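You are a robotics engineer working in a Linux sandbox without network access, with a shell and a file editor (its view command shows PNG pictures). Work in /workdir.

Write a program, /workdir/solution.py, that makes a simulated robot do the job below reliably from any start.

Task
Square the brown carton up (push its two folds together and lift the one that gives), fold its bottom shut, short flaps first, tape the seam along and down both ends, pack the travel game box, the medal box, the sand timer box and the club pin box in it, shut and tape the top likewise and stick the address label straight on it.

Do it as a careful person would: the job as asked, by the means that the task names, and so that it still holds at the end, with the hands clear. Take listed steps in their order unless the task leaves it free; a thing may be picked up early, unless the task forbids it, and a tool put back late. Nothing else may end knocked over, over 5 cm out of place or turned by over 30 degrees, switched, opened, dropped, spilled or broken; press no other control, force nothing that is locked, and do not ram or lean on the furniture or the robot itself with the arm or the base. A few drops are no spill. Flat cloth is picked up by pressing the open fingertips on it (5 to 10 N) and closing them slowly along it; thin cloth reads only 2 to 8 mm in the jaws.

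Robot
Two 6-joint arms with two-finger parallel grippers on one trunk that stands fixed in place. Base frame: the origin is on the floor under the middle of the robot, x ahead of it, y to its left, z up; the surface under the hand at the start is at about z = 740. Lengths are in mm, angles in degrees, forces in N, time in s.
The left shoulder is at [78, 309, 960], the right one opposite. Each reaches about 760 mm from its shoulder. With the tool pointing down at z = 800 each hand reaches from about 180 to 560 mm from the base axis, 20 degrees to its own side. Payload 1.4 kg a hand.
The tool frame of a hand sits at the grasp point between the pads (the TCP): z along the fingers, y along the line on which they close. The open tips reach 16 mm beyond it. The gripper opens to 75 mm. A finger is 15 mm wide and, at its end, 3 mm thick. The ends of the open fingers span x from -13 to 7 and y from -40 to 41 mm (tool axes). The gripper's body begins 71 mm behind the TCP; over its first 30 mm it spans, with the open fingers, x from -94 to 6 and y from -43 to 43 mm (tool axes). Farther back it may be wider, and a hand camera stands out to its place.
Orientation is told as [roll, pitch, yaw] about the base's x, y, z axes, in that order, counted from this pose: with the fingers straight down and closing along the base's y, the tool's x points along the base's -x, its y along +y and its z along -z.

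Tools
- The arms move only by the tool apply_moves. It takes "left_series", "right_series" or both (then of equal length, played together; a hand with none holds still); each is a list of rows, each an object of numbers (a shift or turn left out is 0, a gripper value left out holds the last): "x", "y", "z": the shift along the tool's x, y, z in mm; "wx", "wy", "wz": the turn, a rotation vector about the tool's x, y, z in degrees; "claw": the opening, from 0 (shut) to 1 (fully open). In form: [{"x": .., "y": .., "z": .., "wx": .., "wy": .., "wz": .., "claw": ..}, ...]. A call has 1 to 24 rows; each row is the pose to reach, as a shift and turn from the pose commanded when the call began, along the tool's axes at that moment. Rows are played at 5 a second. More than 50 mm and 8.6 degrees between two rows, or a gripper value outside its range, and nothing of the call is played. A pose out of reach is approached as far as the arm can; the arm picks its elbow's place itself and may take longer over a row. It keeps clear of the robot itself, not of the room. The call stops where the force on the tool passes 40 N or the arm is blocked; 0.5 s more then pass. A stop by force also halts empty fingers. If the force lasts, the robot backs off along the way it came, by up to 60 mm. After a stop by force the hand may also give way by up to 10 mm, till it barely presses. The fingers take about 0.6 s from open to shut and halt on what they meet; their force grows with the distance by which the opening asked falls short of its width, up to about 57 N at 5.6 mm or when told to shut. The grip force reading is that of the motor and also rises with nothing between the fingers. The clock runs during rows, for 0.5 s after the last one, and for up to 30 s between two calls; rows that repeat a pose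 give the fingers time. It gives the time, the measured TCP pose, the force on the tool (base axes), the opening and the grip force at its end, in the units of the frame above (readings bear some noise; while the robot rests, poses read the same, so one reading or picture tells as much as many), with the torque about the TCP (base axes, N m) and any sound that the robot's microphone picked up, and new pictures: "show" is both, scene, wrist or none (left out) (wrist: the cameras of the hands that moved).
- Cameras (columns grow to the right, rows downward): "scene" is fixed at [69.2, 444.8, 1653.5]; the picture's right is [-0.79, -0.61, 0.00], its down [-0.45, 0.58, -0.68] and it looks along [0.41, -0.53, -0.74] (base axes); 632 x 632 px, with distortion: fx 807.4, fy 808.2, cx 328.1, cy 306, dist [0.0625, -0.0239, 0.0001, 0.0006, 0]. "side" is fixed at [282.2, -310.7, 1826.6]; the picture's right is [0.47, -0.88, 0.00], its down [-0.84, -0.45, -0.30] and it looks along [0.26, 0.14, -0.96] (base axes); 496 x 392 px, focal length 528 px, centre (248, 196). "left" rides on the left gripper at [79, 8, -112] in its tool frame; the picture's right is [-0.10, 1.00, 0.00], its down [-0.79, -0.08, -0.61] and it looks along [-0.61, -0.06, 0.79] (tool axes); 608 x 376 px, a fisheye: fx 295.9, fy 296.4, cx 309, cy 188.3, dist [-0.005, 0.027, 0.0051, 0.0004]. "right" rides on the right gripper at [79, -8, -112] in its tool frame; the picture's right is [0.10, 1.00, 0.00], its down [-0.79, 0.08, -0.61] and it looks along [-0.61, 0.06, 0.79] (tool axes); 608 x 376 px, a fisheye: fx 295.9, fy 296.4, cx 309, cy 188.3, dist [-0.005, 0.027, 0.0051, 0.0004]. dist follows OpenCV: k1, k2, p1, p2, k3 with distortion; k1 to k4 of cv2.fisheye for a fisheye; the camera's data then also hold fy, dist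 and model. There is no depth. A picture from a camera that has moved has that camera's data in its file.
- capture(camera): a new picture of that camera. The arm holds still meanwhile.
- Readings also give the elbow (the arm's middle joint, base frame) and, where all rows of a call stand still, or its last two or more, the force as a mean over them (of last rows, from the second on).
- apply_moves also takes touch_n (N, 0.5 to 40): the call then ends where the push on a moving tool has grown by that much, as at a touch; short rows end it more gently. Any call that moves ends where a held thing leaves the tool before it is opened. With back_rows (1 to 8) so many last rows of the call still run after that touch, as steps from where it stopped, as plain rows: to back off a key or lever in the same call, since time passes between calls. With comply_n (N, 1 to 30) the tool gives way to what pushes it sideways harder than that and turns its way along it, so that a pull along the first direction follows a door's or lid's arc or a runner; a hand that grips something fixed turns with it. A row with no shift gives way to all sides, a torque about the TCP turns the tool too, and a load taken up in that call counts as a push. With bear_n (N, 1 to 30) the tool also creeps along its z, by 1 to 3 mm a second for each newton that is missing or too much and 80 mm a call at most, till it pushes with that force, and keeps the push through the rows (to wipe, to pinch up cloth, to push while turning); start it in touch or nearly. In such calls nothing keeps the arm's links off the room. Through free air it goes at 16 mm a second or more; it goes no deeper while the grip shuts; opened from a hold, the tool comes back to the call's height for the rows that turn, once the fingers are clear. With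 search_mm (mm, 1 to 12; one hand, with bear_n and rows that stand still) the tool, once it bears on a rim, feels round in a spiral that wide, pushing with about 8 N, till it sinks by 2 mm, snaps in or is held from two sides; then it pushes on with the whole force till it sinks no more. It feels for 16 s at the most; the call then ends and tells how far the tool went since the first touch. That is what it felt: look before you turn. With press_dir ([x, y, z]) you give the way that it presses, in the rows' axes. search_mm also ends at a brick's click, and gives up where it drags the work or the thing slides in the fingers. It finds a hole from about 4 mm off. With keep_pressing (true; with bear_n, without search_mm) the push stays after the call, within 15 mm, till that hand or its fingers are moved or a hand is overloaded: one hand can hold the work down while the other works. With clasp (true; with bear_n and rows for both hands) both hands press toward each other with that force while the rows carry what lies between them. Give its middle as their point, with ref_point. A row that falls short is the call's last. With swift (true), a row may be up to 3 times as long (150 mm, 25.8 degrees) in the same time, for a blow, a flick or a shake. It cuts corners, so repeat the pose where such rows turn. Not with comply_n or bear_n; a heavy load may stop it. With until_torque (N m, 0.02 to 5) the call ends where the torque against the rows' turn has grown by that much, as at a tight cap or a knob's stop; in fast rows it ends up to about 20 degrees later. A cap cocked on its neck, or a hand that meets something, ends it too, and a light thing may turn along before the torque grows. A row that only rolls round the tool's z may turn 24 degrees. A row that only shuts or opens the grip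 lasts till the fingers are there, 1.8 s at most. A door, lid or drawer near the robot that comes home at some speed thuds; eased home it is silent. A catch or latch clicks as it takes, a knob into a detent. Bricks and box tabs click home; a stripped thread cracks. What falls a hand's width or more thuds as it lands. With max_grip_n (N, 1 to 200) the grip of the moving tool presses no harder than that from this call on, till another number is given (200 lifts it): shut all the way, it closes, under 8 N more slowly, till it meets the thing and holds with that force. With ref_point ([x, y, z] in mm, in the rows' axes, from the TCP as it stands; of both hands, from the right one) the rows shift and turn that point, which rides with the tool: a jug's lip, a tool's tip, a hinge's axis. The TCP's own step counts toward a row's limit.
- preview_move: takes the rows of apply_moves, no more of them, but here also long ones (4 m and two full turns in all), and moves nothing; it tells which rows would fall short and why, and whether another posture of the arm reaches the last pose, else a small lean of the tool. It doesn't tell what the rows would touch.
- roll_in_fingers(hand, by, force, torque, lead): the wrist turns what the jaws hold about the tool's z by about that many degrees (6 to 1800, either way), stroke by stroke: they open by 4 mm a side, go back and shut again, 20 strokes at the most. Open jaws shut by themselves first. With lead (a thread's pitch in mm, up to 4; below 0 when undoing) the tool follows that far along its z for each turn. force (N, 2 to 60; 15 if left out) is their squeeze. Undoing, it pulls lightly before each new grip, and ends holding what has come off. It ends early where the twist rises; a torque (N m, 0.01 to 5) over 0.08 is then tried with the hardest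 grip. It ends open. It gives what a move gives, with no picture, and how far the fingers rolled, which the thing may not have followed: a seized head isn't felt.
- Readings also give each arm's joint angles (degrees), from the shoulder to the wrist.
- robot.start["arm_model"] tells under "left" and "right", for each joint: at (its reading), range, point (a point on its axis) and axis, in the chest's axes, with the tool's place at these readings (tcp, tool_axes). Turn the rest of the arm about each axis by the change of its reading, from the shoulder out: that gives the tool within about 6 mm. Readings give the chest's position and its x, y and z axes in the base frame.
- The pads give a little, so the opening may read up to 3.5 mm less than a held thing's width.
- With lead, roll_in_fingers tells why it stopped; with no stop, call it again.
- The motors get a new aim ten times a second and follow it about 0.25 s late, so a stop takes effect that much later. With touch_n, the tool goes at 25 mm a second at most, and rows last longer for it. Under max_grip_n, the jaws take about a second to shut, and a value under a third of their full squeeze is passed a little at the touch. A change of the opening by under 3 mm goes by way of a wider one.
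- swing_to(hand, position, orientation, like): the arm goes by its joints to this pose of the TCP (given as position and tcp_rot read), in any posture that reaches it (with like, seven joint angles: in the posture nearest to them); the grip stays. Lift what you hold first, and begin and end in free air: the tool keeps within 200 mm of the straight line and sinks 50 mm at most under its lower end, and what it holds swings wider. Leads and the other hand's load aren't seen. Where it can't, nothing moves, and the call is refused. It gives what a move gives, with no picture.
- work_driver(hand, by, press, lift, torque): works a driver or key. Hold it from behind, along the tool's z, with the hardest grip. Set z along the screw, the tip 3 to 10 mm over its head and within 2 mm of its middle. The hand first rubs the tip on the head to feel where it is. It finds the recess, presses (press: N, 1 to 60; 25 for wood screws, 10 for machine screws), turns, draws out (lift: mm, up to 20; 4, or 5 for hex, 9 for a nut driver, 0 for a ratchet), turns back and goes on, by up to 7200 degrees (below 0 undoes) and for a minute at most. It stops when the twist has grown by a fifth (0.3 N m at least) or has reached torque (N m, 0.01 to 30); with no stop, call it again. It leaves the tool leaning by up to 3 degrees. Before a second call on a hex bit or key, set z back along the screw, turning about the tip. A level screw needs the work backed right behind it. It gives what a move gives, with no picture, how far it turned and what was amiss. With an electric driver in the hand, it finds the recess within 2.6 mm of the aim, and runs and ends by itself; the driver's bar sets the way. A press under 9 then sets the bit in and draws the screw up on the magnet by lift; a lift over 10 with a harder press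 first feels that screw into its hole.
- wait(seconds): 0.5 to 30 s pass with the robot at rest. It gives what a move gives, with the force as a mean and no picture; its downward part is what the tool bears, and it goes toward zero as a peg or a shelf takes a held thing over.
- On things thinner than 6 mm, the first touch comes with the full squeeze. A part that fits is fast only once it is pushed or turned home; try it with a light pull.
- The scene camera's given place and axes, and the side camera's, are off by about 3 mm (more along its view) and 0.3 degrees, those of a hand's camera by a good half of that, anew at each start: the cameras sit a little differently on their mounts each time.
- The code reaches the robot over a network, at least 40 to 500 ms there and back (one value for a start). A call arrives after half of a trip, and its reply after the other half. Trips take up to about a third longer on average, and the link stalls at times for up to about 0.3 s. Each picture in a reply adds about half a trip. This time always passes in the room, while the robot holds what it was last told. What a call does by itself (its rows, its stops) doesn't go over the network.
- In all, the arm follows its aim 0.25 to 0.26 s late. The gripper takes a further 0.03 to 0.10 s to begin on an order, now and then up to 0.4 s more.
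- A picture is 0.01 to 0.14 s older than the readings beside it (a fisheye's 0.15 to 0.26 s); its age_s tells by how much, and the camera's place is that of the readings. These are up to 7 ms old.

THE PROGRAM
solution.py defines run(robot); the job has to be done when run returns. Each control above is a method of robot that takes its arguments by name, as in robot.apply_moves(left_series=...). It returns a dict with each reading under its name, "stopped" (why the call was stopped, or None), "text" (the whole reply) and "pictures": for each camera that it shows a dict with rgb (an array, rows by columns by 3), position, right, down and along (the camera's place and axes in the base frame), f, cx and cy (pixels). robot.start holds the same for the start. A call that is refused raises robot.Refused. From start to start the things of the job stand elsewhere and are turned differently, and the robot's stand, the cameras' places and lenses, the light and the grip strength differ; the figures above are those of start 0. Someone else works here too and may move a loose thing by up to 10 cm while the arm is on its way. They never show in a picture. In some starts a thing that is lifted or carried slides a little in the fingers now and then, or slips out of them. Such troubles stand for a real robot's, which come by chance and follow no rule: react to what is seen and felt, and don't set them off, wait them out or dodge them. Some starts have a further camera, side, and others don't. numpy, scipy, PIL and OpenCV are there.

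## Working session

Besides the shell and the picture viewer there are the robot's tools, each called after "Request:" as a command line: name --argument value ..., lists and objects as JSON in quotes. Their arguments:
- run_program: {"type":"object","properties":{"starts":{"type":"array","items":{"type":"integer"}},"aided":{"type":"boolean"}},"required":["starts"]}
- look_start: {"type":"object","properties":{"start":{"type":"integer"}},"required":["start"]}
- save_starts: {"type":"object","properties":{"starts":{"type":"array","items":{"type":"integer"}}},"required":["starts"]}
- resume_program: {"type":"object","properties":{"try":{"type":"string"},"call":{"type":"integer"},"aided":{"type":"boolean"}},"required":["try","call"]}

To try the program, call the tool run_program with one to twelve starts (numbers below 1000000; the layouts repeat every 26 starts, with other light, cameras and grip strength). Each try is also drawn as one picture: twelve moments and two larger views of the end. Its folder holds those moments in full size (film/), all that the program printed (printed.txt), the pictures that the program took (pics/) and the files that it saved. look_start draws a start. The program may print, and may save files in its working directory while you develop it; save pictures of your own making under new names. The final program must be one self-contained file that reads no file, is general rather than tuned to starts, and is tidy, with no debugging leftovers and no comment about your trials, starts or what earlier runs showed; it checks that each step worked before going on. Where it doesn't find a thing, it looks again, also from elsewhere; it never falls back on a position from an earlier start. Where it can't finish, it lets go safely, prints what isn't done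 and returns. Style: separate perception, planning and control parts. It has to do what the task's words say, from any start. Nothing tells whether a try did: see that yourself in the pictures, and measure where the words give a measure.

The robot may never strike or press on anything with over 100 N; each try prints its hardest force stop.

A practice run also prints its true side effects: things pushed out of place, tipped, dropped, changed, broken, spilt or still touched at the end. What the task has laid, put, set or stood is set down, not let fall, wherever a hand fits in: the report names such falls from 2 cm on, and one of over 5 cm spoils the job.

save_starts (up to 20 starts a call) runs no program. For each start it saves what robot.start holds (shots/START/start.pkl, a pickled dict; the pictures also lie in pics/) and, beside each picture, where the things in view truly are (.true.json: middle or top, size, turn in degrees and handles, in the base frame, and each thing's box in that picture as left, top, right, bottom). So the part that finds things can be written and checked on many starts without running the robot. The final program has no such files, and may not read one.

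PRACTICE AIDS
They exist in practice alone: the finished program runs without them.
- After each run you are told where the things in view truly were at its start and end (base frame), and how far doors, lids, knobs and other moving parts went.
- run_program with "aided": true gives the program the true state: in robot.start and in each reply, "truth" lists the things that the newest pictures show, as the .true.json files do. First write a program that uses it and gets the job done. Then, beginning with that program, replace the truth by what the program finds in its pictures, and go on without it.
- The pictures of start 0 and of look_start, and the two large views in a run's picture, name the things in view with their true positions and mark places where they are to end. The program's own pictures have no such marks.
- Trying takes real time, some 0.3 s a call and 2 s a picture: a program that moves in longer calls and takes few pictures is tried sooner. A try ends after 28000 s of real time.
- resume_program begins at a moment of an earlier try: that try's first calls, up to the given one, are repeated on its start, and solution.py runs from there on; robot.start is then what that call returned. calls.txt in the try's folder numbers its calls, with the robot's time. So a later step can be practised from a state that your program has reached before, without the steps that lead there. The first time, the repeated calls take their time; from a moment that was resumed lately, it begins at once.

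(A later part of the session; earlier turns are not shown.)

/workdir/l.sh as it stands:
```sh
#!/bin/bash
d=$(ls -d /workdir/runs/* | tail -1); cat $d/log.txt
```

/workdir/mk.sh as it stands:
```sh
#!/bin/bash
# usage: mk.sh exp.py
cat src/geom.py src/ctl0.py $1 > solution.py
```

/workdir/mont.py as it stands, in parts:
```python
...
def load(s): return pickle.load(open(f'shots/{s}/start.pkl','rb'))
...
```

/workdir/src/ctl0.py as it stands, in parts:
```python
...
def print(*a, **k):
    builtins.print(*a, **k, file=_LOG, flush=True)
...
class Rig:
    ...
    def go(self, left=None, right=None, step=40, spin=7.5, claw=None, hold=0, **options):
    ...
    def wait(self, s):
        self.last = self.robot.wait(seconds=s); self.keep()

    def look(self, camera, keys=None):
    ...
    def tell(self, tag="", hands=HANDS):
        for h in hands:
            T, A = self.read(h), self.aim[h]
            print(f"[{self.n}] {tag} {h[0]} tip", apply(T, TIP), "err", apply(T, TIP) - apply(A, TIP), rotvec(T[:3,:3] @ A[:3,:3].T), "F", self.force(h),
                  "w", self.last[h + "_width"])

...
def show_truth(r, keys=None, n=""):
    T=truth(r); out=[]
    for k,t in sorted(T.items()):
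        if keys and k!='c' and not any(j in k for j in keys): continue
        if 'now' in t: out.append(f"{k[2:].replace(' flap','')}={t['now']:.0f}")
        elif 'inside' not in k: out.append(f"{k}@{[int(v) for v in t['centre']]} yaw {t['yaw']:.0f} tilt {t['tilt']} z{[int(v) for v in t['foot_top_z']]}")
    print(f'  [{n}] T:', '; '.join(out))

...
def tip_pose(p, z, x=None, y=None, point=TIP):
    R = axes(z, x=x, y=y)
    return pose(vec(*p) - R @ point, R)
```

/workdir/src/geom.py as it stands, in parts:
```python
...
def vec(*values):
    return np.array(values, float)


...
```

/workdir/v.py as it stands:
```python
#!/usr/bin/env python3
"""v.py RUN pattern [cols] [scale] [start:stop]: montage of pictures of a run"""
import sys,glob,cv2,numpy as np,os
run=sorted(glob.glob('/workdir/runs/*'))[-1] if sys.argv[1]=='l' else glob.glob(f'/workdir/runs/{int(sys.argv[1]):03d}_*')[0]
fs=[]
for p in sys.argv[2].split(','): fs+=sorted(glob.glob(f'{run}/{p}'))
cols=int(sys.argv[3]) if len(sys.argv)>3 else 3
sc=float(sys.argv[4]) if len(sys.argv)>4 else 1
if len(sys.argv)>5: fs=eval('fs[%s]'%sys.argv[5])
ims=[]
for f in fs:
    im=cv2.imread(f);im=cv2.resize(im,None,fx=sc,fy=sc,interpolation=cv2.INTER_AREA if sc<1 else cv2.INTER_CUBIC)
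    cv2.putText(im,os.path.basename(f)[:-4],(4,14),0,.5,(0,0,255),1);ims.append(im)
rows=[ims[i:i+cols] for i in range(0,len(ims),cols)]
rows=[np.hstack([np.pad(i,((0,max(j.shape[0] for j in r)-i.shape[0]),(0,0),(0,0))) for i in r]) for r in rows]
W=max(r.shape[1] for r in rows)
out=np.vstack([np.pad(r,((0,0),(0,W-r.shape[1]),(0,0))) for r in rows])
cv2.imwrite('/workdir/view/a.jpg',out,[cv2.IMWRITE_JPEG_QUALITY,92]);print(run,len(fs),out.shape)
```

View /workdir/start0/pics/000_scene.png

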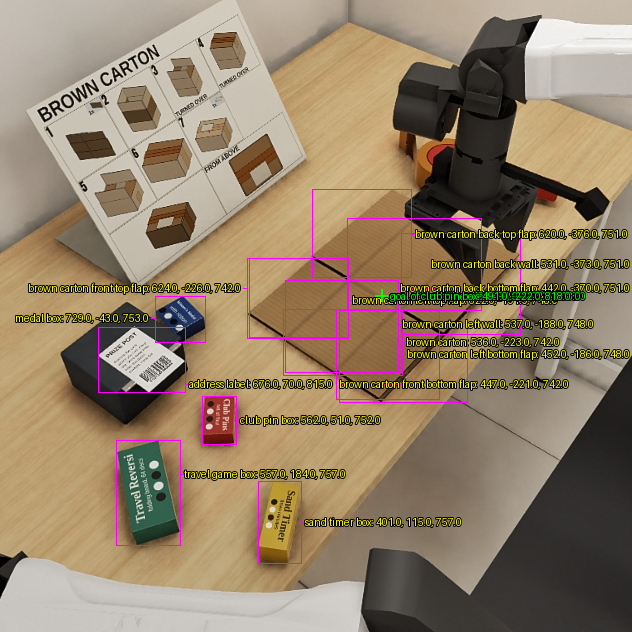

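```bash
cd /workdir; cat fit1.py; cat fit0.py; python3 - <<'E'
import json
t=json.load(open('shots/19/pics/000_side.true.json')) if __import__('os').path.exists('shots/19/pics/000_side.true.json') else None
import glob
print(glob.glob('shots/19/*'),glob.glob('shots/19/pics/*'))
print(json.dumps(t)[:6000])
E
```

```text
from fit0 import *
def torques(hand,q):
    T,p,a=arm_frames(hand,q)
    com=[(1,1.2,(p[1]+p[2])/2),(2,1.0,(p[2]*.4+p[3]*.6)),(3,.45,p[4]),(4,.4,apply(T,[-44,0,-140])),(5,.55,apply(T,[-35,0,-85]))]
    t=np.zeros(6)
    for k,m,c in com:
        for j in range(k+1): t[j]+=np.cross(c-p[j],[0,0,-9.81*m])@a[j]/1000
    return t
def measure(v,img,m,B,rad):
    P,D,I=samples(B,v.position)
    uv=v.project(P);t=v.project(P+D)-uv;t/=np.linalg.norm(t,axis=1,keepdims=True);n=t[:,::-1]*[1,-1]
    ok=v.inside(uv,4);ok[ok]=m[uv[ok,1].astype(int),uv[ok,0].astype(int)]==0
    P,uv,n,t=P[ok],uv[ok],n[ok],t[ok]
    s=np.arange(-rad-1,rad+1.1,0.5);prof=0
    for a in (-1.5,0,1.5):
        q=(uv[:,None]+n[:,None]*s[None,:,None]+a*t[:,None]).astype(np.float32)
        prof=prof+cv2.remap(img,q[...,0],q[...,1],cv2.INTER_LINEAR,borderMode=cv2.BORDER_REPLICATE)/3
    g=np.linalg.norm(prof[:,4:]-prof[:,:-4],axis=2);s=s[2:-2]
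    g[cv2.remap(m,q[...,0],q[...,1],cv2.INTER_NEAREST)[:,2:-2]>0]=0
    peak=(g>=np.roll(g,1,1))&(g>np.roll(g,-1,1))&(g>0.06);peak[:,[0,-1]]=False
    sc=peak*np.minimum(g,0.2)*np.exp(-0.5*(s/rad*1.5)**2)
    k=sc.argmax(1);good=sc.max(1)>0;k=np.clip(k,1,len(s)-2);r=np.arange(len(k))
    off=s[k]+0.25*(g[r,k-1]-g[r,k+1])/np.minimum(g[r,k-1]-2*g[r,k]+g[r,k+1],-1e-6)
    return P[good],uv[good],n[good],off[good],len(P)
def joint_fit(data,B,hand,radii,x0=None,free=0.0,extra=True):
    V=[View(d['pic']) for d in data];Q=[solve_arm(hand,d['read'])[0] for d in data]
    Cs=[inv(arm_frames(hand,q)[0])@v.T for q,v in zip(Q,V)];tq=[torques(hand,q) for q in Q]
    I=[cv2.GaussianBlur(np.log(v.rgb.astype(np.float32)+20),(0,0),1.0) for v in V];M=[handmask(v) for v in V]
    N=24;x=np.zeros(N+6*len(V))
    if x0 is not None: x[:len(x0)]=x0
    sig=np.concatenate([[3]*6,[.01,.5,.5,2,2,2],[.01,.01,.01,.01,1,1],[1.5]*3+[.15]*3,[free+1e-4]*6*len(V)])
    if not extra: sig[6:18]=1e-4
    def cam(i,x): return arm_frames(hand,Q[i]+x[:6]+x[6:12]*tq[i]+x[12:18]*np.tanh(tq[i]/.05)+x[N+6*i:N+6*i+6])[0]@Cs[i]@pose(x[18:21],from_rotvec(x[21:24]))
    for rad in radii:
        Js=[];rs=[];tot=0
        for i,v in enumerate(V):
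            v.T=cam(i,x);P,uv,n,off,k=measure(v,I[i],M[i],B,rad);tot+=k
            J=np.zeros((len(P),len(x)))
            for j in [*range(N),*range(N+6*i,N+6*i+6)]:
                y=x.copy();y[j]+=.01;v.T=cam(i,y);J[:,j]=((v.project(P)-uv)*n).sum(1)/.01
            Js.append(J);rs.append(off)
        J=np.vstack(Js);r=np.concatenate(rs);d=np.zeros(len(x))
        for c in (rad,rad/2,rad/3,rad/4,rad/4):
            w=0.1/(1+((r-J@d)/c)**2)**2
            H=J.T@(J*w[:,None])+np.diag(sig**-2.);d=np.linalg.solve(H,J.T@(w*r)-x/sig**2)
        x+=d
    for i,v in enumerate(V):v.T=cam(i,x)
    print('inl',(np.abs(r-J@d)<1).sum()/tot,'off',x[:6],'comp',x[6:12],'lash',x[12:18],'cam',x[18:24]);print('  sd',np.sqrt(np.diag(np.linalg.inv(H)))[:24])
    return x,V
if __name__=='__main__':
    D=pickle.load(open('runs/008_start19/ba.pkl','rb'));B=world(D['truth'])
    data=[d for d in D['data'] if d['hand']=='left']
    x,V=joint_fit(data,B,'left',(30,30,24,20,16,12,10,6,4,3,3),extra=False)
    x,V=joint_fit(data,B,'left',(10,6,4,3,3),x)
    x,V=joint_fit(data,B,'left',(6,4,4,3,3,3),x,free=.2)
    print(x[24:].reshape(-1,6))
    ims=[overlay(v,B) for v in V]
    cv2.imwrite('view/a.jpg',np.vstack([np.hstack(ims[0:2]),np.hstack([ims[4],ims[6]])]))
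import sys;sys.path.insert(0,'src')
exec(open('src/geom.py').read()+open('src/edge0.py').read())
import pickle,json,glob
np.set_printoptions(precision=2,suppress=True,linewidth=170)
def loadpic(f):
    d=json.load(open(f[:-4]+'.json'));d['rgb']=cv2.imread(f)[:,:,::-1].copy();return d
def world(T0):
    c=T0['c'];C=pose([*c['centre'][:2],743.5],turn(Z,c['yaw']))
    B=[(C@T,h) for T,h in carton_panels(2.0).values()]
    for n,t in T0.items():
        if 'box' in n or 'feeder' in n: B.append((pose(t['centre'],turn(Z,t['yaw'])),vec(*t['size'])/2))
    return B
def samples(B,eye,step=6):
    P=[];D=[];I=[]
    for i,(T,h) in enumerate(B):
        p,d=box_edges(T,h,eye,step);P.append(apply(T,p));D.append(d@T[:3,:3].T);I+=[i]*len(p)
    P=np.vstack(P);D=np.vstack(D);I=np.array(I)
    ok=~hidden(B,eye,P)
    # drop hinges between coplanar boards
    for i,(T,h) in enumerate(B[:12]):
        q=apply(inv(T),P); ok&=~((I!=i)&np.all(np.abs(q)<h+[0.3,0.3,0.3],axis=1))
    return P[ok],D[ok],I[ok]
def handmask(v):
    g=cv2.morphologyEx((v.rgb.max(2)<70).astype(np.uint8),cv2.MORPH_OPEN,np.ones((3,3)))
    n,lab=cv2.connectedComponents(g); m=(lab==lab[370,304]).astype(np.uint8);return cv2.dilate(m,np.ones((9,9)))
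def fit(v,B,radii=(24,16,10,6,4,3,3)):
    img=cv2.GaussianBlur(np.log(v.rgb.astype(np.float32)+20),(0,0),1.0);m=handmask(v)
    for rad in radii:
        P,D,I=samples(B,v.position)
        uv=v.project(P);t=v.project(P+D)-uv;t/=np.linalg.norm(t,axis=1,keepdims=True);n=t[:,::-1]*[1,-1]
        ok=v.inside(uv,4);ok[ok]=m[uv[ok,1].astype(int),uv[ok,0].astype(int)]==0
        P,uv,n,t=P[ok],uv[ok],n[ok],t[ok]
        s=np.arange(-rad-1,rad+1.1,0.5)
        prof=0
        for a in (-1.5,0,1.5):
            q=(uv[:,None]+n[:,None]*s[None,:,None]+a*t[:,None]).astype(np.float32)
            prof=prof+cv2.remap(img,q[...,0],q[...,1],cv2.INTER_LINEAR,borderMode=cv2.BORDER_REPLICATE)/3
        g=np.linalg.norm(prof[:,4:]-prof[:,:-4],axis=2);s=s[2:-2]
        g[cv2.remap(m,q[...,0],q[...,1],cv2.INTER_NEAREST)[:,2:-2]>0]=0
        peak=(g>=np.roll(g,1,1))&(g>np.roll(g,-1,1))&(g>0.06);peak[:,[0,-1]]=False
        sc=peak*np.minimum(g,0.2)*np.exp(-0.5*(s/rad*1.5)**2)
        k=sc.argmax(1);good=sc.max(1)>0;k=np.clip(k,1,len(s)-2);r=np.arange(len(k))
        off=s[k]+0.25*(g[r,k-1]-g[r,k+1])/np.minimum(g[r,k-1]-2*g[r,k]+g[r,k+1],-1e-6)
        J=np.zeros((len(P),6));T0=v.T
        def mv(x): return pose(T0[:3,3]+x[:3],from_rotvec(x[3:])@T0[:3,:3])
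        for i in range(6):
            v.T=mv(np.eye(6)[i]*.01);J[:,i]=((v.project(P)-uv)*n).sum(1)/.01
        x=np.zeros(6)
        for c in (rad,rad/2,rad/3,rad/4,rad/4):
            w=good/(1+((off-J@x)/c)**2)**2
            H=J.T@(J*w[:,None]);x=np.linalg.solve(H+np.diag([1e-2]*3+[.3]*3)*rad,J.T@(w*off))
        v.T=mv(x)
    return (np.abs(off-J@x)[good]<1).sum()/len(P),len(P),H
def overlay(v,B):
    im=v.rgb[:,:,::-1].copy();im=cv2.resize(im,None,fx=1.5,fy=1.5,interpolation=cv2.INTER_CUBIC)
    for u in (v.project(samples(B,v.position)[0])+.5)*1.5-.5: cv2.circle(im,(int(u[0]*8),int(u[1]*8)),6,(0,0,255),-1,cv2.LINE_AA,3)
    return im
if __name__=='__main__':
    D=pickle.load(open('runs/008_start19/ba.pkl','rb'));B=world(D['truth']);ims=[]
    for d in D['data']:
        v=View(d['pic']);T0=v.T;v.T=d['true'];s,n,H=fit(v,B);d['true']=v.T;d['H']=H
        print(d['hand'][0],np.delete(d['q'],2).round(0),v.T[:3,3]-T0[:3,3],rotvec(v.T[:3,:3]@T0[:3,:3].T),round(s,2),n);ims.append(overlay(v,B))
    cv2.imwrite('view/a.jpg',np.vstack([np.hstack(ims[0:2]),np.hstack([ims[4],ims[6]])]))
    pickle.dump(D,open('runs/008_start19/fit.pkl','wb'))
['shots/19/start.pkl', 'shots/19/pics'] ['shots/19/pics/000_scene.png', 'shots/19/pics/000_left.json', 'shots/19/pics/000_left.png', 'shots/19/pics/000_side.true.json', 'shots/19/pics/000_scene.json', 'shots/19/pics/000_scene.true.json', 'shots/19/pics/000_right.true.json', 'shots/19/pics/000_right.png', 'shots/19/pics/000_left.true.json', 'shots/19/pics/000_side.json', 'shots/19/pics/000_right.json', 'shots/19/pics/000_side.png']
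{"time_s": 0.0, "things": [{"name": "brown carton", "centre": [385.0, -185.0, 742.0], "size": [220.0, 101.0, 4.0], "yaw": -90.0, "tilt": 0, "foot_top_z": [740.0, 743.0]}, {"name": "travel game box", "centre": [277.0, 9.0, 757.0], "size": [115.0, 52.0, 34.0], "yaw": -129.0, "tilt": 0, "foot_top_z": [740.0, 774.0], "box": [362, 200, 397, 252]}, {"name": "brown carton inside", "top": [340.0, -185.0, 818.0], "size": [208.0, 138.0], "yaw": -90.0}, {"name": "medal box", "centre": [562.0, -93.0, 753.0], "size": [56.0, 50.0, 26.0], "yaw": -63.0, "tilt": 0, "foot_top_z": [740.0, 766.0], "box": [248, 267, 278, 296]}, {"name": "sand timer box", "centre": [274.0, 145.0, 757.0], "size": [85.0, 34.0, 34.0], "yaw": 165.0, "tilt": 0, "foot_top_z": [740.0, 774.0]}, {"name": "club pin box", "centre": [452.0, 147.0, 752.0], "size": [60.0, 40.0, 24.0], "yaw": -104.0, "tilt": 0, "foot_top_z": [740.0, 764.0], "box": [358, 308, 391, 341]}, {"name": "address label", "centre": [526.0, 70.0, 815.0], "size": [64.0, 96.0, 0.0], "yaw": -90.0, "tilt": 0, "foot_top_z": [814.0, 816.0], "box": [305, 296, 358, 352]}, {"name": "brown carton left bottom flap", "centre": [300.0, -150.0, 748.0], "handles": [[270.0, -174.0, 749.0]], "moves": "turns", "axis": [0.0, -1.0, 0.03], "pivot": [338.0, -150.0, 748.0], "now": 0.0, "shut_open": [90.0, 0.0], "box": [290, 162, 354, 219]}, {"name": "brown carton front bottom flap", "centre": [296.0, -185.0, 742.0], "handles": [[266.0, -149.0, 742.0]], "moves": "turns", "axis": [0.0, 1.0, 0.0], "pivot": [334.0, -185.0, 742.0], "now": 0.0, "shut_open": [90.0, 0.0], "box": [290, 159, 355, 197]}, {"name": "brown carton left wall", "centre": [385.0, -150.0, 748.0], "moves": "turns", "axis": [-1.0, 0.0, 0.0], "pivot": [385.0, -225.0, 749.0], "now": 2.0, "shut_open": [90.0, 0.0],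 "box": [262, 177, 334, 248]}, {"name": "label feeder", "centre": [561.0, 70.0, 777.0], "size": [120.0, 118.0, 75.0], "yaw": -90.0, "tilt": 0, "foot_top_z": [740.0, 815.0], "box": [278, 298, 357, 378]}, {"name": "brown carton left top flap", "centre": [470.0, -150.0, 748.0], "handles": [[500.0, -150.0, 748.0]], "moves": "turns", "axis": [0.0, 1.0, -0.03], "pivot": [432.0, -150.0, 748.0], "now": 0.0, "shut_open": [90.0, 0.0], "box": [240, 204, 306, 270]}, {"name": "brown carton back bottom flap", "centre": [296.0, -335.0, 751.0], "handles": [[266.0, -371.0, 751.0]], "moves": "turns", "axis": [0.0, -1.0, 0.0], "pivot": [334.0, -335.0, 751.0], "now": 0.0, "shut_open": [90.0, 0.0], "box": [229, 99, 306, 175]}, {"name": "brown carton front top flap", "centre": [474.0, -185.0, 742.0], "handles": [[504.0, -185.0, 742.0]], "moves": "turns", "axis": [0.0, -1.0, 0.0], "pivot": [436.0, -185.0, 742.0], "now": 0.0, "shut_open": [90.0, 0.0], "box": [219, 204, 283, 271]}, {"name": "brown carton back wall", "centre": [385.0, -335.0, 751.0], "moves": "turns", "axis": [-1.0, 0.0, 0.0], "pivot": [385.0, -445.0, 749.0], "now": 178.0, "shut_open": [90.0, 0.0], "box": [198, 117, 290, 205]}, {"name": "brown carton right bottom flap", "centre": [300.0, -370.0, 744.0], "handles": [[270.0, -346.0, 744.0]], "moves": "turns", "axis": [0.0, 1.0, -0.03], "pivot": [338.0, -370.0, 744.0], "now": -0.0, "shut_open": [90.0, 0.0]}]}
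```

```bash
cd /workdir; cat runs/011_start19/log.txt; ./v.py 11 'pics/*side.png' 3 0.9
```

```text
[1] above l tip [380.5 -61.5 771.8] err [0.5 0.5 1.8] [ 0.1 -0.4  0.3] F [ 0.6 -0.4  0.7] w 0.0
[1] above r tip [ 382.3 -459.6  772.6] err [2.3 0.4 2.6] [ 0.  -0.2 -0.4] F [ 3.2 -2.7  0.2] w 0.0
[2]  l tip [379.8 -61.  742.4] err [-0.2  1.   0.4] [ 0.3 -0.2  0.3] F [-0.3  0.4  0.9] w 0.0
[2]  r tip [ 381.1 -459.5  744.9] err [1.1 0.5 2.9] [ 0.1 -0.2 -0.4] F [0.7 0.  0.9] w 0.0
[3] in l tip [381.  -71.4 743.3] err [1.  0.6 2.3] [-0.2 -0.4 -0. ] F [-0.9  1.3  0.2] w 0.0
[3] in r tip [ 380.1 -455.   742.3] err [ 0.1 -5.   1.3] [-0.3 -0.3 -0.4] F [-3.1  1.6  1.5] w 0.0
[4] in2 l tip [379.5 -70.6 738.9] err [-0.5  1.4  5.9] [-0.  -0.1 -0.1] F [-3.1  3.9  3.3] w 0.0
[4] in2 r tip [ 381.4 -445.5  742.5] err [  1.4 -15.5   0.5] [-2.1 -1.1 -0.2] F [ 0.8 -5.1  0.7] w 0.0
  [5] T: c@[385, -184, 742] yaw -90 tilt 0 z[740, 744]; back wall=178; left wall=2; right wall=2
[6] a10 l tip [378.8 -71.2 739. ] err [-1.2  0.8  6. ] [-0.  -0.  -0.1] F [-1.5  3.   3.1] w 0.0
[6] a10 r tip [ 380.9 -445.2  756.3] err [  0.9 -14.3  -8.8] [-3.2 -0.7  0.5] F [-4.4  1.3 -0.6] w 0.0
  [7] T: c@[385, -184, 746] yaw -90 tilt 2 z[740, 752]; back wall=178; left wall=2; right wall=2
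[8] a25 l tip [378.8 -71.2 739. ] err [-1.2  0.8  6. ] [-0.  -0.  -0.1] F [-1.6  3.8  4.1] w 0.0
[8] a25 r tip [ 383.2 -441.4  787.1] err [  3.2 -20.8 -11.1] [-4.8 -1.7  0.6] F [-1.6 -1.1 -0.6] w 0.0
  [9] T: c@[386, -183, 755] yaw -90 tilt 7 z[740, 770]; back wall=178; left wall=2; right wall=2
[10] a50 l tip [379.5 -70.6 739. ] err [-0.5  1.4  6. ] [-0. -0.  0.] F [-3.1  3.6  4.7] w 0.0
[10] a50 r tip [ 395.2 -429.5  833.3] err [ 15.2 -44.  -10.6] [-8.9 -5.8  0.2] F [  1.1 -11.7   1.8] w 0.0
  [11] T: c@[389, -180, 769] yaw -88 tilt 14 z[740, 798]; back wall=178; left wall=2; right wall=2
[12] a90 l tip [379.  -62.1 738.2] err [-1.   9.9  5.2] [0.2 2.3 0.9] F [-0.5  9.1  8.1] w 0.0
[12] a90 r tip [ 441.1 -398.6  872.5] err [ 61.1 -98.6  -2.5] [-20.2 -17.2  -2.2] F [  4.4 -21.2   7.5] w 0.0
  [13] T: c@[404, -165, 781] yaw -80 tilt 21 z[740, 822]; back wall=178; left wall=2; right wall=2
  [15] T: c@[385, -176, 778] yaw -90 tilt 19 z[740, 816]; back wall=178; left wall=2; right wall=2
  [17] T: c@[385, -176, 778] yaw -90 tilt 19 z[740, 816]; back wall=178; left wall=2; right wall=2
/workdir/runs/011_start19 8 (1059, 1338, 3)
```

View /workdir/view/a.jpg

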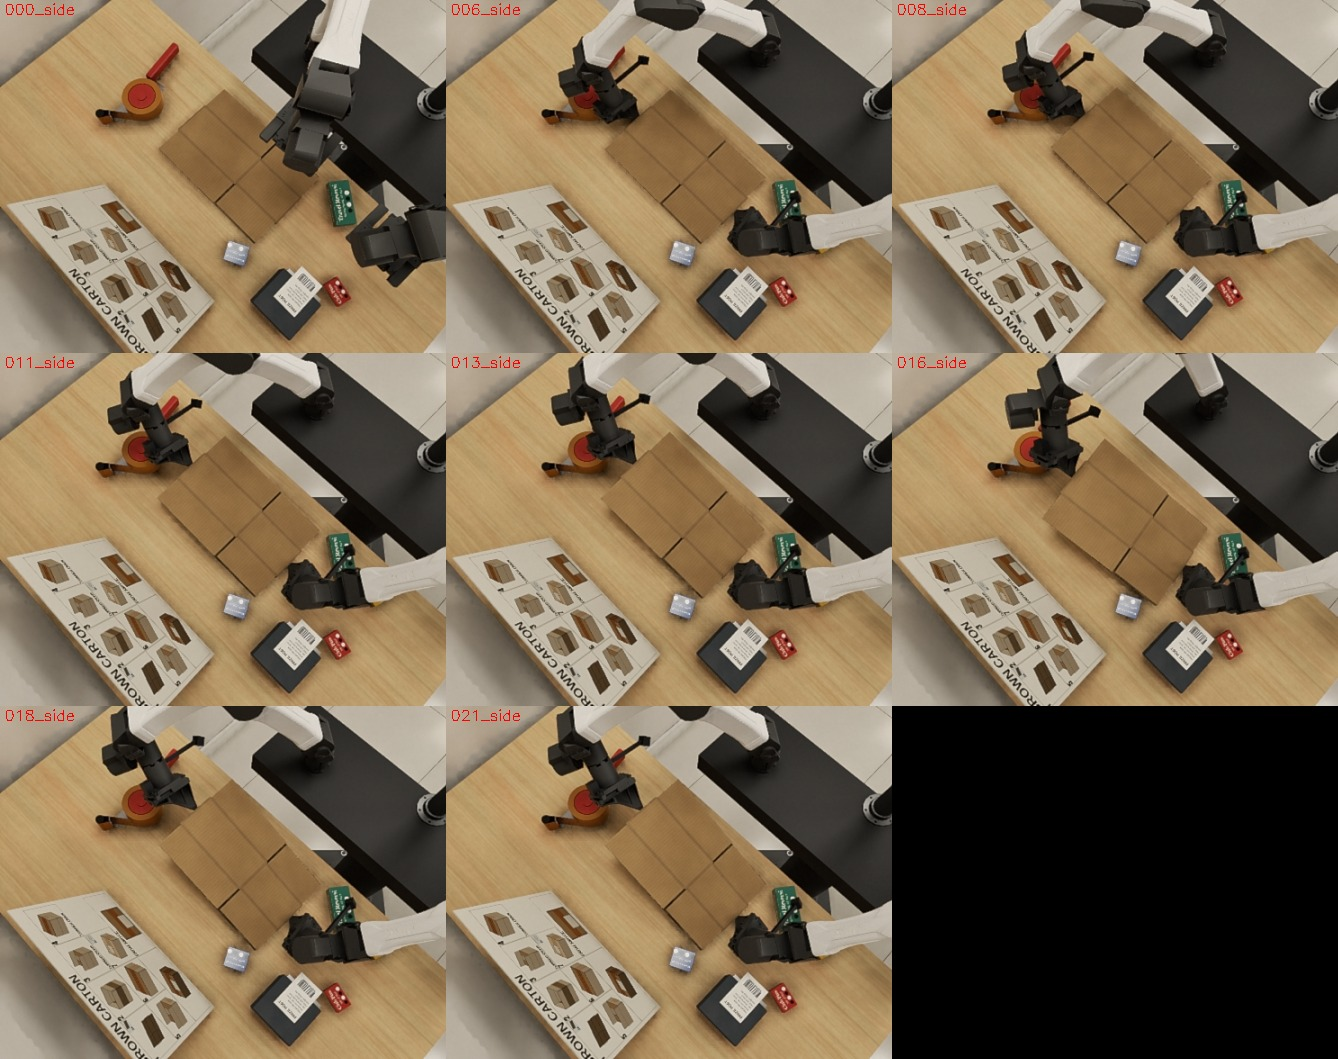

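```bash
cd /workdir; sed -i "s/={t\['now'\]:.0f}/={t['now']:.1f}/" src/ctl0.py; cat > exp/e3.py <<'E'
def run(robot):
    g = Rig(robot)
    cx = 380
    def Z_(s,t): return vec(0.12,-s*math.sin(math.radians(t)),-math.cos(math.radians(t)))
    L = lambda y,z,t: tip_pose([cx,y,z], Z_(1,t), x=[-1,0,0], point=vec(0,-3,16))
    R = lambda y,z,t: tip_pose([cx,y,z], Z_(-1,t), x=[-1,0,0], point=vec(0,3,16))
    g.go(left=[L(-62,900,35),L(-62,770,35)], right=[R(-380,860,30),R(-460,800,30),R(-460,770,30)], claw={"left":0,"right":0})
    for zl,zr,tl,tr in ((742,747,35,30),(741,741,35,10)):
        print("CONF",zl,zr,tl,tr)
        g.go(left=L(-64,zl,tl), right=R(-458,zr,tr), hold=2,step=10); g.tell()
        g.go(left=L(-76,zl,tl), right=R(-444,zr,tr), step=4); g.tell("in")
        for s,l in ((15,0),(30,0),(30,6),(45,6),(60,10)):
            g.go(left=L(-76-s,zl,tl+s/6), right=R(-444+s,zr+l,tr+s/6), step=5); g.tell(f"s{s}");g.look("side",["right wall","left wall"])
        g.go(left=L(-62,zl,tl), right=R(-458,zr,tr), step=10); g.look("side",["right wall","left wall"])
E
./mk.sh exp/e3.py
```

```text
(no output)
```

Request:
run_program --starts '[19]' --aided true

```text
start 19: the program ran to its end; ended at 34 s after 29 calls; force stops 0; side effects: none; picture: runs/012_start19/film.png
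truly, at the start (base frame, mm): brown carton middle [385.0, -185.0, 742.0], turned -90.0 degrees; travel game box middle [277.0, 9.0, 757.0], turned -129.0 degrees; brown carton inside top [340.0, -185.0, 818.0], turned -90.0 degrees; medal box middle [562.0, -93.0, 753.0], turned -63.0 degrees; sand timer box middle [274.0, 145.0, 757.0], turned 165.0 degrees; club pin box middle [452.0, 147.0, 752.0], turned -104.0 degrees; address label middle [526.0, 70.0, 815.0], turned -90.0 degrees; brown carton left bottom flap middle [300.0, -150.0, 748.0], turned to 0.0 degrees (shut 90.0, open 0.0); brown carton front bottom flap middle [296.0, -185.0, 742.0], turned to 0.0 degrees (shut 90.0, open 0.0); brown carton left wall middle [385.0, -150.0, 748.0], turned to 2.0 degrees (shut 90.0, open 0.0); label feeder middle [561.0, 70.0, 777.0], turned -90.0 degrees; brown carton left top flap middle [470.0, -150.0, 748.0], turned to 0.0 degrees (shut 90.0, open 0.0); brown carton back bottom flap middle [296.0, -335.0, 751.0], turned to 0.0 degrees (shut 90.0, open 0.0); brown carton front top flap middle [474.0, -185.0, 742.0], turned to 0.0 degrees (shut 90.0, open 0.0); brown carton back wall middle [385.0, -335.0, 751.0], turned to 178.0 degrees (shut 90.0, open 0.0); brown carton right bottom flap middle [300.0, -370.0, 744.0], turned to -0.0 degrees (shut 90.0, open 0.0)
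truly, at the end (base frame, mm): brown carton middle [389.0, -191.0, 742.0], turned -90.0 degrees; travel game box middle [277.0, 9.0, 757.0], turned -129.0 degrees; brown carton inside top [345.0, -192.0, 818.0], turned -90.0 degrees; medal box middle [562.0, -93.0, 753.0], turned -63.0 degrees; sand timer box middle [274.0, 145.0, 757.0], turned 165.0 degrees; club pin box middle [452.0, 147.0, 752.0], turned -104.0 degrees; address label middle [526.0, 70.0, 815.0], turned -90.0 degrees; brown carton right wall middle [391.0, -377.0, 744.0], turned to 2.0 degrees (shut 90.0, open 0.0); brown carton left wall middle [389.0, -156.0, 748.0], turned to 2.0 degrees (shut 90.0, open 0.0); brown carton right bottom flap middle [306.0, -377.0, 744.0], turned to -0.0 degrees (shut 90.0, open 0.0); brown carton back wall middle [391.0, -341.0, 751.0], turned to 178.0 degrees (shut 90.0, open 0.0); brown carton left bottom flap middle [304.0, -157.0, 748.0], turned to 0.0 degrees (shut 90.0, open 0.0); red tape gun middle [414.0, -586.0, 769.0], turned 10.0 degrees; brown carton left top flap middle [474.0, -156.0, 748.0], turned to 0.0 degrees (shut 90.0, open 0.0); brown carton back bottom flap middle [302.0, -342.0, 751.0], turned to 0.0 degrees (shut 90.0, open 0.0); brown carton front bottom flap middle [301.0, -192.0, 742.0], turned to 0.1 degrees (shut 90.0, open 0.0)
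truly, parts that move: brown carton left bottom flap turns from 90 (shut) to 0 (open) degrees: 0 at the start, 0 to 0 on the way, 0 at the end; brown carton front bottom flap turns from 90 (shut) to 0 (open) degrees: 0 at the start, 0 to 0.1 on the way, 0.1 at the end; brown carton left wall turns from 90 (shut) to 0 (open) degrees: 2 at the start, 2 to 4.9 on the way, 2 at the end; brown carton left top flap turns from 90 (shut) to 0 (open) degrees: 0 at the start, 0 to 0 on the way, 0 at the end; brown carton back bottom flap turns from 90 (shut) to 0 (open) degrees: 0 at the start, 0 to 0 on the way, 0 at the end; brown carton front top flap turns from 90 (shut) to 0 (open) degrees: 0 at the start, 0 to 0 on the way, 0 at the end; brown carton back wall turns from 90 (shut) to 0 (open) degrees: 178 at the start, 175.1 to 178 on the way, 178 at the end; brown carton right bottom flap turns from 90 (shut) to 0 (open) degrees: -0 at the start, -0 to -0 on the way, -0 at the end
```

```bash
cd /workdir; ./l.sh
```

```text
CONF 742 747 35 30
[2]  l tip [379.9 -59.1 740.6] err [-0.1  2.4  0.3] [ 0.3 -0.1  0.2] F [-0.6  0.8  0.8] w 0.0
[2]  r tip [ 380.6 -461.2  748.7] err [ 0.6 -0.6  3.2] [-0.2 -0.3  0.1] F [ 1.2 -1.   0.8] w 0.0
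[3] in l tip [380.4 -72.4 741. ] err [0.4 1.1 0.8] [-0.1 -0.  -0. ] F [ 0.6 -0.1 -1.2] w 0.0
[3] in r tip [ 377.9 -448.5  743.4] err [-2.1 -1.9 -2.1] [-0.2  0.3  0.2] F [ 4.8 -4.9 -2.9] w 0.0
[4] s15 l tip [380.6 -75.1 740. ] err [ 0.6 13.6 -0.2] [2.  0.7 0.7] F [-3.9  6.8  4.1] w 0.0
[4] s15 r tip [ 381.2 -448.6  743. ] err [  1.2 -17.   -2.4] [-3.2 -0.8  0.2] F [ 1.7 -5.6  0.4] w 0.0
  [5] T: c@[386, -187, 742] yaw -90 tilt 0 z[740, 743]; left wall=2.0; right wall=2.0
[6] s30 l tip [381.  -77.8 740.2] err [ 1.  25.9  0.2] [4.1 1.7 1.2] F [-2.9 12.9  8.8] w 0.0
[6] s30 r tip [ 383.1 -449.8  743. ] err [  3.1 -33.3  -2.3] [-6.4 -1.8  0.1] F [ 1.3 -8.   2.6] w 0.0
  [7] T: c@[387, -188, 742] yaw -89 tilt 0 z[740, 743]; left wall=2.0; right wall=2.0
[8] s30 l tip [381.3 -78.  740.4] err [ 1.3 25.7  0.3] [4.1 1.6 1.2] F [-3.  10.3  7.4] w 0.0
[8] s30 r tip [ 384.5 -449.4  743. ] err [  4.5 -33.   -8.3] [-6.6 -2.1  0.5] F [-1.2 -6.5 -0.4] w 0.0
  [9] T: c@[388, -188, 742] yaw -89 tilt 0 z[740, 744]; left wall=2.0; right wall=2.0
[10] s45 l tip [381.8 -81.7 739.6] err [ 1.8 37.1 -0.4] [5.7 3.2 2.1] F [-1.9 15.3 12.3] w 0.0
[10] s45 r tip [ 387.7 -450.9  742.5] err [  7.7 -49.5  -8.7] [-9.8 -3.1  0.4] F [-1.5 -9.9  2.7] w 0.0
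  [11] T: c@[390, -191, 742] yaw -89 tilt 0 z[740, 744]; left wall=2.0; right wall=2.0
[12] s60 l tip [382.5 -86.8 739.2] err [ 2.5 47.1 -0.7] [6.3 4.9 2.2] F [ 0.4 19.8 14.8] w 0.0
[12] s60 r tip [ 393.6 -454.3  742.8] err [ 13.6 -68.  -12.3] [-13.6  -5.1   0.4] F [ -1.2 -15.3   2.6] w 0.0
  [13] T: c@[392, -195, 742] yaw -88 tilt 0 z[740, 744]; left wall=2.0; right wall=2.0
  [15] T: c@[387, -189, 742] yaw -90 tilt 0 z[740, 743]; left wall=2.0; right wall=2.0
CONF 741 741 35 10
[16]  l tip [379.3 -63.3 739.5] err [-0.7 -1.8  0.2] [-0.5  0.  -0.1] F [-1.   0.5 -0.1] w 0.0
[16]  r tip [ 379.9 -461.1  741.1] err [-0.1 -0.2  0.6] [ 0.3 -0.1 -0. ] F [ 0.6 -1.5  0.7] w 0.0
[17] in l tip [381.2 -73.1 741.3] err [1.2 0.5 2.1] [-0.5 -0.5 -0. ] F [-1.5  1.5  1.5] w 0.0
[17] in r tip [ 381.5 -454.1  741.2] err [ 1.5 -7.2  0.7] [-1.  -0.3 -0.1] F [ 0.8 -1.9  0.9] w 0.0
[18] s15 l tip [382.8 -76.3 741.1] err [ 2.8 12.3  1.9] [1.8 0.2 0.6] F [-2.1  5.4  5.5] w 0.0
[18] s15 r tip [ 381.8 -450.7  741.2] err [  1.8 -18.7   0.8] [-3.3 -0.6 -0.4] F [ 0.2 -5.5  1. ] w 0.0
  [19] T: c@[388, -187, 742] yaw -90 tilt 0 z[740, 743]; left wall=2.0; right wall=2.0
[20] s30 l tip [382.8 -79.8 740.2] err [ 2.8 23.9  1.1] [3.9 1.5 1.6] F [-3.4 11.5  7.9] w 0.0
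[20] s30 r tip [ 385.8 -452.1  741.2] err [  5.8 -35.2   1. ] [-6.5 -1.4 -0.3] F [ 0.7 -7.7  1.3] w 0.0
  [21] T: c@[390, -190, 742] yaw -89 tilt 0 z[740, 743]; left wall=2.0; right wall=2.0
[22] s30 l tip [382.6 -80.  740.4] err [ 2.6 23.7  1.3] [3.8 1.5 1.6] F [-1.3  9.6  6.4] w 0.0
[22] s30 r tip [ 386.5 -452.1  743.6] err [  6.5 -35.2  -2.6] [-6.6 -1.6 -0.2] F [ 0.3 -8.  -1.5] w 0.0
  [23] T: c@[390, -190, 742] yaw -89 tilt 0 z[740, 744]; left wall=2.0; right wall=2.0
[24] s45 l tip [383.8 -86.4 739.6] err [ 3.8 32.4  0.6] [4.7 2.8 1.8] F [-4.  14.7  9.8] w 0.0
[24] s45 r tip [ 397.1 -457.3  744.6] err [ 17.1 -55.4  -1.5] [-10.7  -4.   -0.1] F [ -0.7 -10.3  -0.4] w 0.0
  [25] T: c@[394, -196, 743] yaw -88 tilt 0 z[740, 745]; left wall=2.0; right wall=2.0
[26] s60 l tip [384.4 -92.9 739. ] err [ 4.4 41.   0.2] [5.8 4.1 2.2] F [-5.9 21.4 13.9] w 0.0
[26] s60 r tip [ 408.  -461.6  749.8] err [ 28.  -74.8  -0.2] [-14.5  -6.3  -0.5] F [  1.5 -14.5   0.2] w 0.0
  [27] T: c@[398, -201, 742] yaw -86 tilt 0 z[740, 743]; left wall=4.9; right wall=4.9
  [29] T: c@[389, -191, 742] yaw -90 tilt 0 z[740, 743]; left wall=2.0; right wall=2.0
```

```bash
cd /workdir; cat > exp/e4.py <<'E'
def run(robot):
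    g = Rig(robot, state=(12,27))
    cx = 380
    def Z_(s,t): return vec(0.12,-s*math.sin(math.radians(t)),-math.cos(math.radians(t)))
    L = lambda y,z,t: tip_pose([cx,y,z], Z_(1,t), x=[-1,0,0], point=vec(0,-3,16))
    R = lambda y,z,t: tip_pose([cx,y,z], Z_(-1,t), x=[-1,0,0], point=vec(0,3,16))
    K=["right wall","left wall"]
    g.go(right=R(-388,765,20), step=5); g.tell(); g.look("side",K)
    g.go(left=L(-110,738,42),right=R(-400,785,25), step=5); g.tell(); g.look("side",K)
    g.go(left=L(-100,738,42),right=R(-400,815,30), step=5); g.tell(); g.look("side",K)
    g.go(left=L(-95,738,42),right=R(-380,845,40), step=5); g.tell(); g.look("side",K)
    g.go(right=R(-350,870,45), step=8); g.tell(); g.look("side",K)
    g.go(right=R(-305,880,45), step=8); g.tell(); g.look("side",K)
    g.go(right=R(-420,880,45), step=8); g.tell(); g.look("side",K)
    g.wait(10); g.look("side",K)
E
./mk.sh exp/e4.py; tail -5 runs/012_start19/calls.txt
```

```text
25 28.8 s capture
26 30.3 s apply_moves
27 30.6 s capture
28 33.1 s apply_moves
29 33.4 s capture
```

Request:
resume_program --try "012_start19" --call 27 --aided true

```text
start 19: the program ran to its end; ended at 60 s after 16 calls; force stops 0; side effects: prize carton is still touched; prize carton right is still touched; picture: runs/013_start19/film.png
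truly, at the start (base frame, mm): brown carton middle [385.0, -185.0, 742.0], turned -90.0 degrees; travel game box middle [277.0, 9.0, 757.0], turned -129.0 degrees; brown carton inside top [340.0, -185.0, 818.0], turned -90.0 degrees; medal box middle [562.0, -93.0, 753.0], turned -63.0 degrees; sand timer box middle [274.0, 145.0, 757.0], turned 165.0 degrees; club pin box middle [452.0, 147.0, 752.0], turned -104.0 degrees; address label middle [526.0, 70.0, 815.0], turned -90.0 degrees; brown carton left bottom flap middle [300.0, -150.0, 748.0], turned to 0.0 degrees (shut 90.0, open 0.0); brown carton front bottom flap middle [296.0, -185.0, 742.0], turned to 0.0 degrees (shut 90.0, open 0.0); brown carton left wall middle [385.0, -150.0, 748.0], turned to 2.0 degrees (shut 90.0, open 0.0); label feeder middle [561.0, 70.0, 777.0], turned -90.0 degrees; brown carton left top flap middle [470.0, -150.0, 748.0], turned to 0.0 degrees (shut 90.0, open 0.0); brown carton back bottom flap middle [296.0, -335.0, 751.0], turned to 0.0 degrees (shut 90.0, open 0.0); brown carton front top flap middle [474.0, -185.0, 742.0], turned to 0.0 degrees (shut 90.0, open 0.0); brown carton back wall middle [385.0, -335.0, 751.0], turned to 178.0 degrees (shut 90.0, open 0.0); brown carton right bottom flap middle [300.0, -370.0, 744.0], turned to -0.0 degrees (shut 90.0, open 0.0)
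truly, at the end (base frame, mm): brown carton middle [386.0, -200.0, 763.0], turned -90.0 degrees; travel game box middle [277.0, 9.0, 757.0], turned -129.0 degrees; brown carton inside top [342.0, -185.0, 838.0], turned -90.0 degrees; medal box middle [562.0, -93.0, 753.0], turned -63.0 degrees; sand timer box middle [274.0, 145.0, 757.0], turned 165.0 degrees; club pin box middle [452.0, 147.0, 752.0], turned -104.0 degrees; address label middle [526.0, 70.0, 815.0], turned -90.0 degrees; brown carton left wall middle [386.0, -146.0, 795.0], turned to 30.9 degrees (shut 90.0, open 0.0); brown carton right wall middle [387.0, -365.0, 835.0], turned to 30.9 degrees (shut 90.0, open 0.0); brown carton left bottom flap middle [302.0, -146.0, 795.0], turned to 0.0 degrees (shut 90.0, open 0.0); brown carton right bottom flap middle [302.0, -365.0, 835.0], turned to -0.0 degrees (shut 90.0, open 0.0); brown carton left top flap middle [471.0, -146.0, 795.0], turned to 0.0 degrees (shut 90.0, open 0.0); brown carton back wall middle [387.0, -311.0, 867.0], turned to 149.1 degrees (shut 90.0, open 0.0); brown carton right top flap middle [471.0, -365.0, 835.0], turned to -0.0 degrees (shut 90.0, open 0.0); brown carton back bottom flap middle [298.0, -311.0, 867.0], turned to 0.0 degrees (shut 90.0, open 0.0); brown carton front bottom flap middle [298.0, -200.0, 763.0], turned to 0.2 degrees (shut 90.0, open 0.0)
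truly, parts that move: brown carton left bottom flap turns from 90 (shut) to 0 (open) degrees: 0 at the start, 0 to 0 on the way, 0 at the end; brown carton front bottom flap turns from 90 (shut) to 0 (open) degrees: 0 at the start, 0 to 0.2 on the way, 0.2 at the end; brown carton left wall turns from 90 (shut) to 0 (open) degrees: 2 at the start, 2 to 51 on the way, 30.9 at the end; brown carton left top flap turns from 90 (shut) to 0 (open) degrees: 0 at the start, 0 to 0 on the way, 0 at the end; brown carton back bottom flap turns from 90 (shut) to 0 (open) degrees: 0 at the start, 0 to 0 on the way, 0 at the end; brown carton front top flap turns from 90 (shut) to 0 (open) degrees: 0 at the start, 0 to 0 on the way, 0 at the end; brown carton back wall turns from 90 (shut) to 0 (open) degrees: 178 at the start, 129 to 178 on the way, 149.1 at the end; brown carton right bottom flap turns from 90 (shut) to 0 (open) degrees: -0 at the start, -0 to -0 on the way, -0 at the end
```

```bash
cd /workdir; ./l.sh; ./v.py l 'pics/*side.png' 3 0.9
```

```text
[28]  l tip [384.7 -93.1 739.2] err [ 4.7 40.8  0.3] [5.8 4.  2.2] F [-3.  16.6 12.8] w 0.0
[28]  r tip [ 406.1 -461.3  761.7] err [ 26.1 -70.5  -2.3] [-14.3  -5.8  -0.6] F [  4.3 -14.   -0.5] w 0.0
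  [29] T: c@[398, -202, 742] yaw -86 tilt 0 z[740, 744]; left wall=9.4; right wall=9.4
[30]  l tip [385.5 -91.8 739.7] err [ 5.5 16.   3.7] [1.4 2.2 1.5] F [-3.6 10.   6. ] w 0.0
[30]  r tip [ 402.6 -459.4  781.3] err [ 22.6 -56.7  -2.4] [-12.2  -5.6   0.4] F [-1.2 -7.3 -0.1] w 0.0
  [31] T: c@[397, -202, 747] yaw -87 tilt 3 z[740, 754]; left wall=10.2; right wall=10.2
[32]  l tip [385.7 -90.  739.8] err [5.7 7.8 3.8] [0.8 1.1 1. ] F [1.6 3.7 3.4] w 0.0
[32]  r tip [ 398.4 -454.9  805.7] err [ 18.4 -52.4  -7.8] [-11.6  -5.    0.5] F [ 1.  -8.7  0.5] w 0.0
  [33] T: c@[395, -201, 754] yaw -88 tilt 7 z[740, 769]; left wall=10.2; right wall=10.2
[34]  l tip [385.1 -85.2 739.9] err [5.1 7.6 3.9] [0.6 0.9 0.9] F [2.3 5.5 3.3] w 0.0
[34]  r tip [ 397.1 -442.1  831. ] err [ 17.1 -59.8 -12. ] [-13.3  -6.2   0.8] F [-3.9 -6.7  2.8] w 0.0
  [35] T: c@[395, -195, 761] yaw -88 tilt 10 z[740, 782]; left wall=11.4; right wall=11.4
[36]  l tip [385.5 -84.5 738.6] err [5.5 8.3 2.6] [0.8 0.9 1. ] F [2.2 3.7 3.5] w 0.0
[36]  r tip [ 381.2 -358.5  864. ] err [ 1.2 -6.3 -3.9] [-1.3 -0.3 -0. ] F [-4.   1.9  0. ] w 0.0
  [37] T: c@[390, -195, 765] yaw -91 tilt 12 z[740, 791]; left wall=46.7; right wall=46.7
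[38]  l tip [385.5 -84.5 738.6] err [5.5 8.3 2.6] [0.8 0.9 1. ] F [0.2 3.1 3.5] w 0.0
[38]  r tip [ 383.8 -322.4  876.1] err [  3.8 -15.3  -1.8] [-2.2 -1.5 -0.8] F [ 1.7 -5.4  1. ] w 0.0
  [39] T: c@[392, -191, 779] yaw -90 tilt 19 z[740, 818]; left wall=51.0; right wall=51.0
[40]  l tip [381.  -89.7 739.1] err [1.  3.1 3.1] [0.6 0.6 0.2] F [0.8 1.1 1.3] w 0.0
[40]  r tip [ 380.7 -421.5  877.5] err [ 0.7  0.6 -0.3] [-0.3 -0.4  0. ] F [-0.7  1.9  0.1] w 0.0
  [41] T: c@[387, -200, 763] yaw -90 tilt 11 z[740, 786]; left wall=30.9; right wall=30.9
  [43] T: c@[386, -200, 763] yaw -90 tilt 11 z[740, 786]; left wall=30.9; right wall=30.9
/workdir/runs/013_start19 9 (1059, 1338, 3)
```

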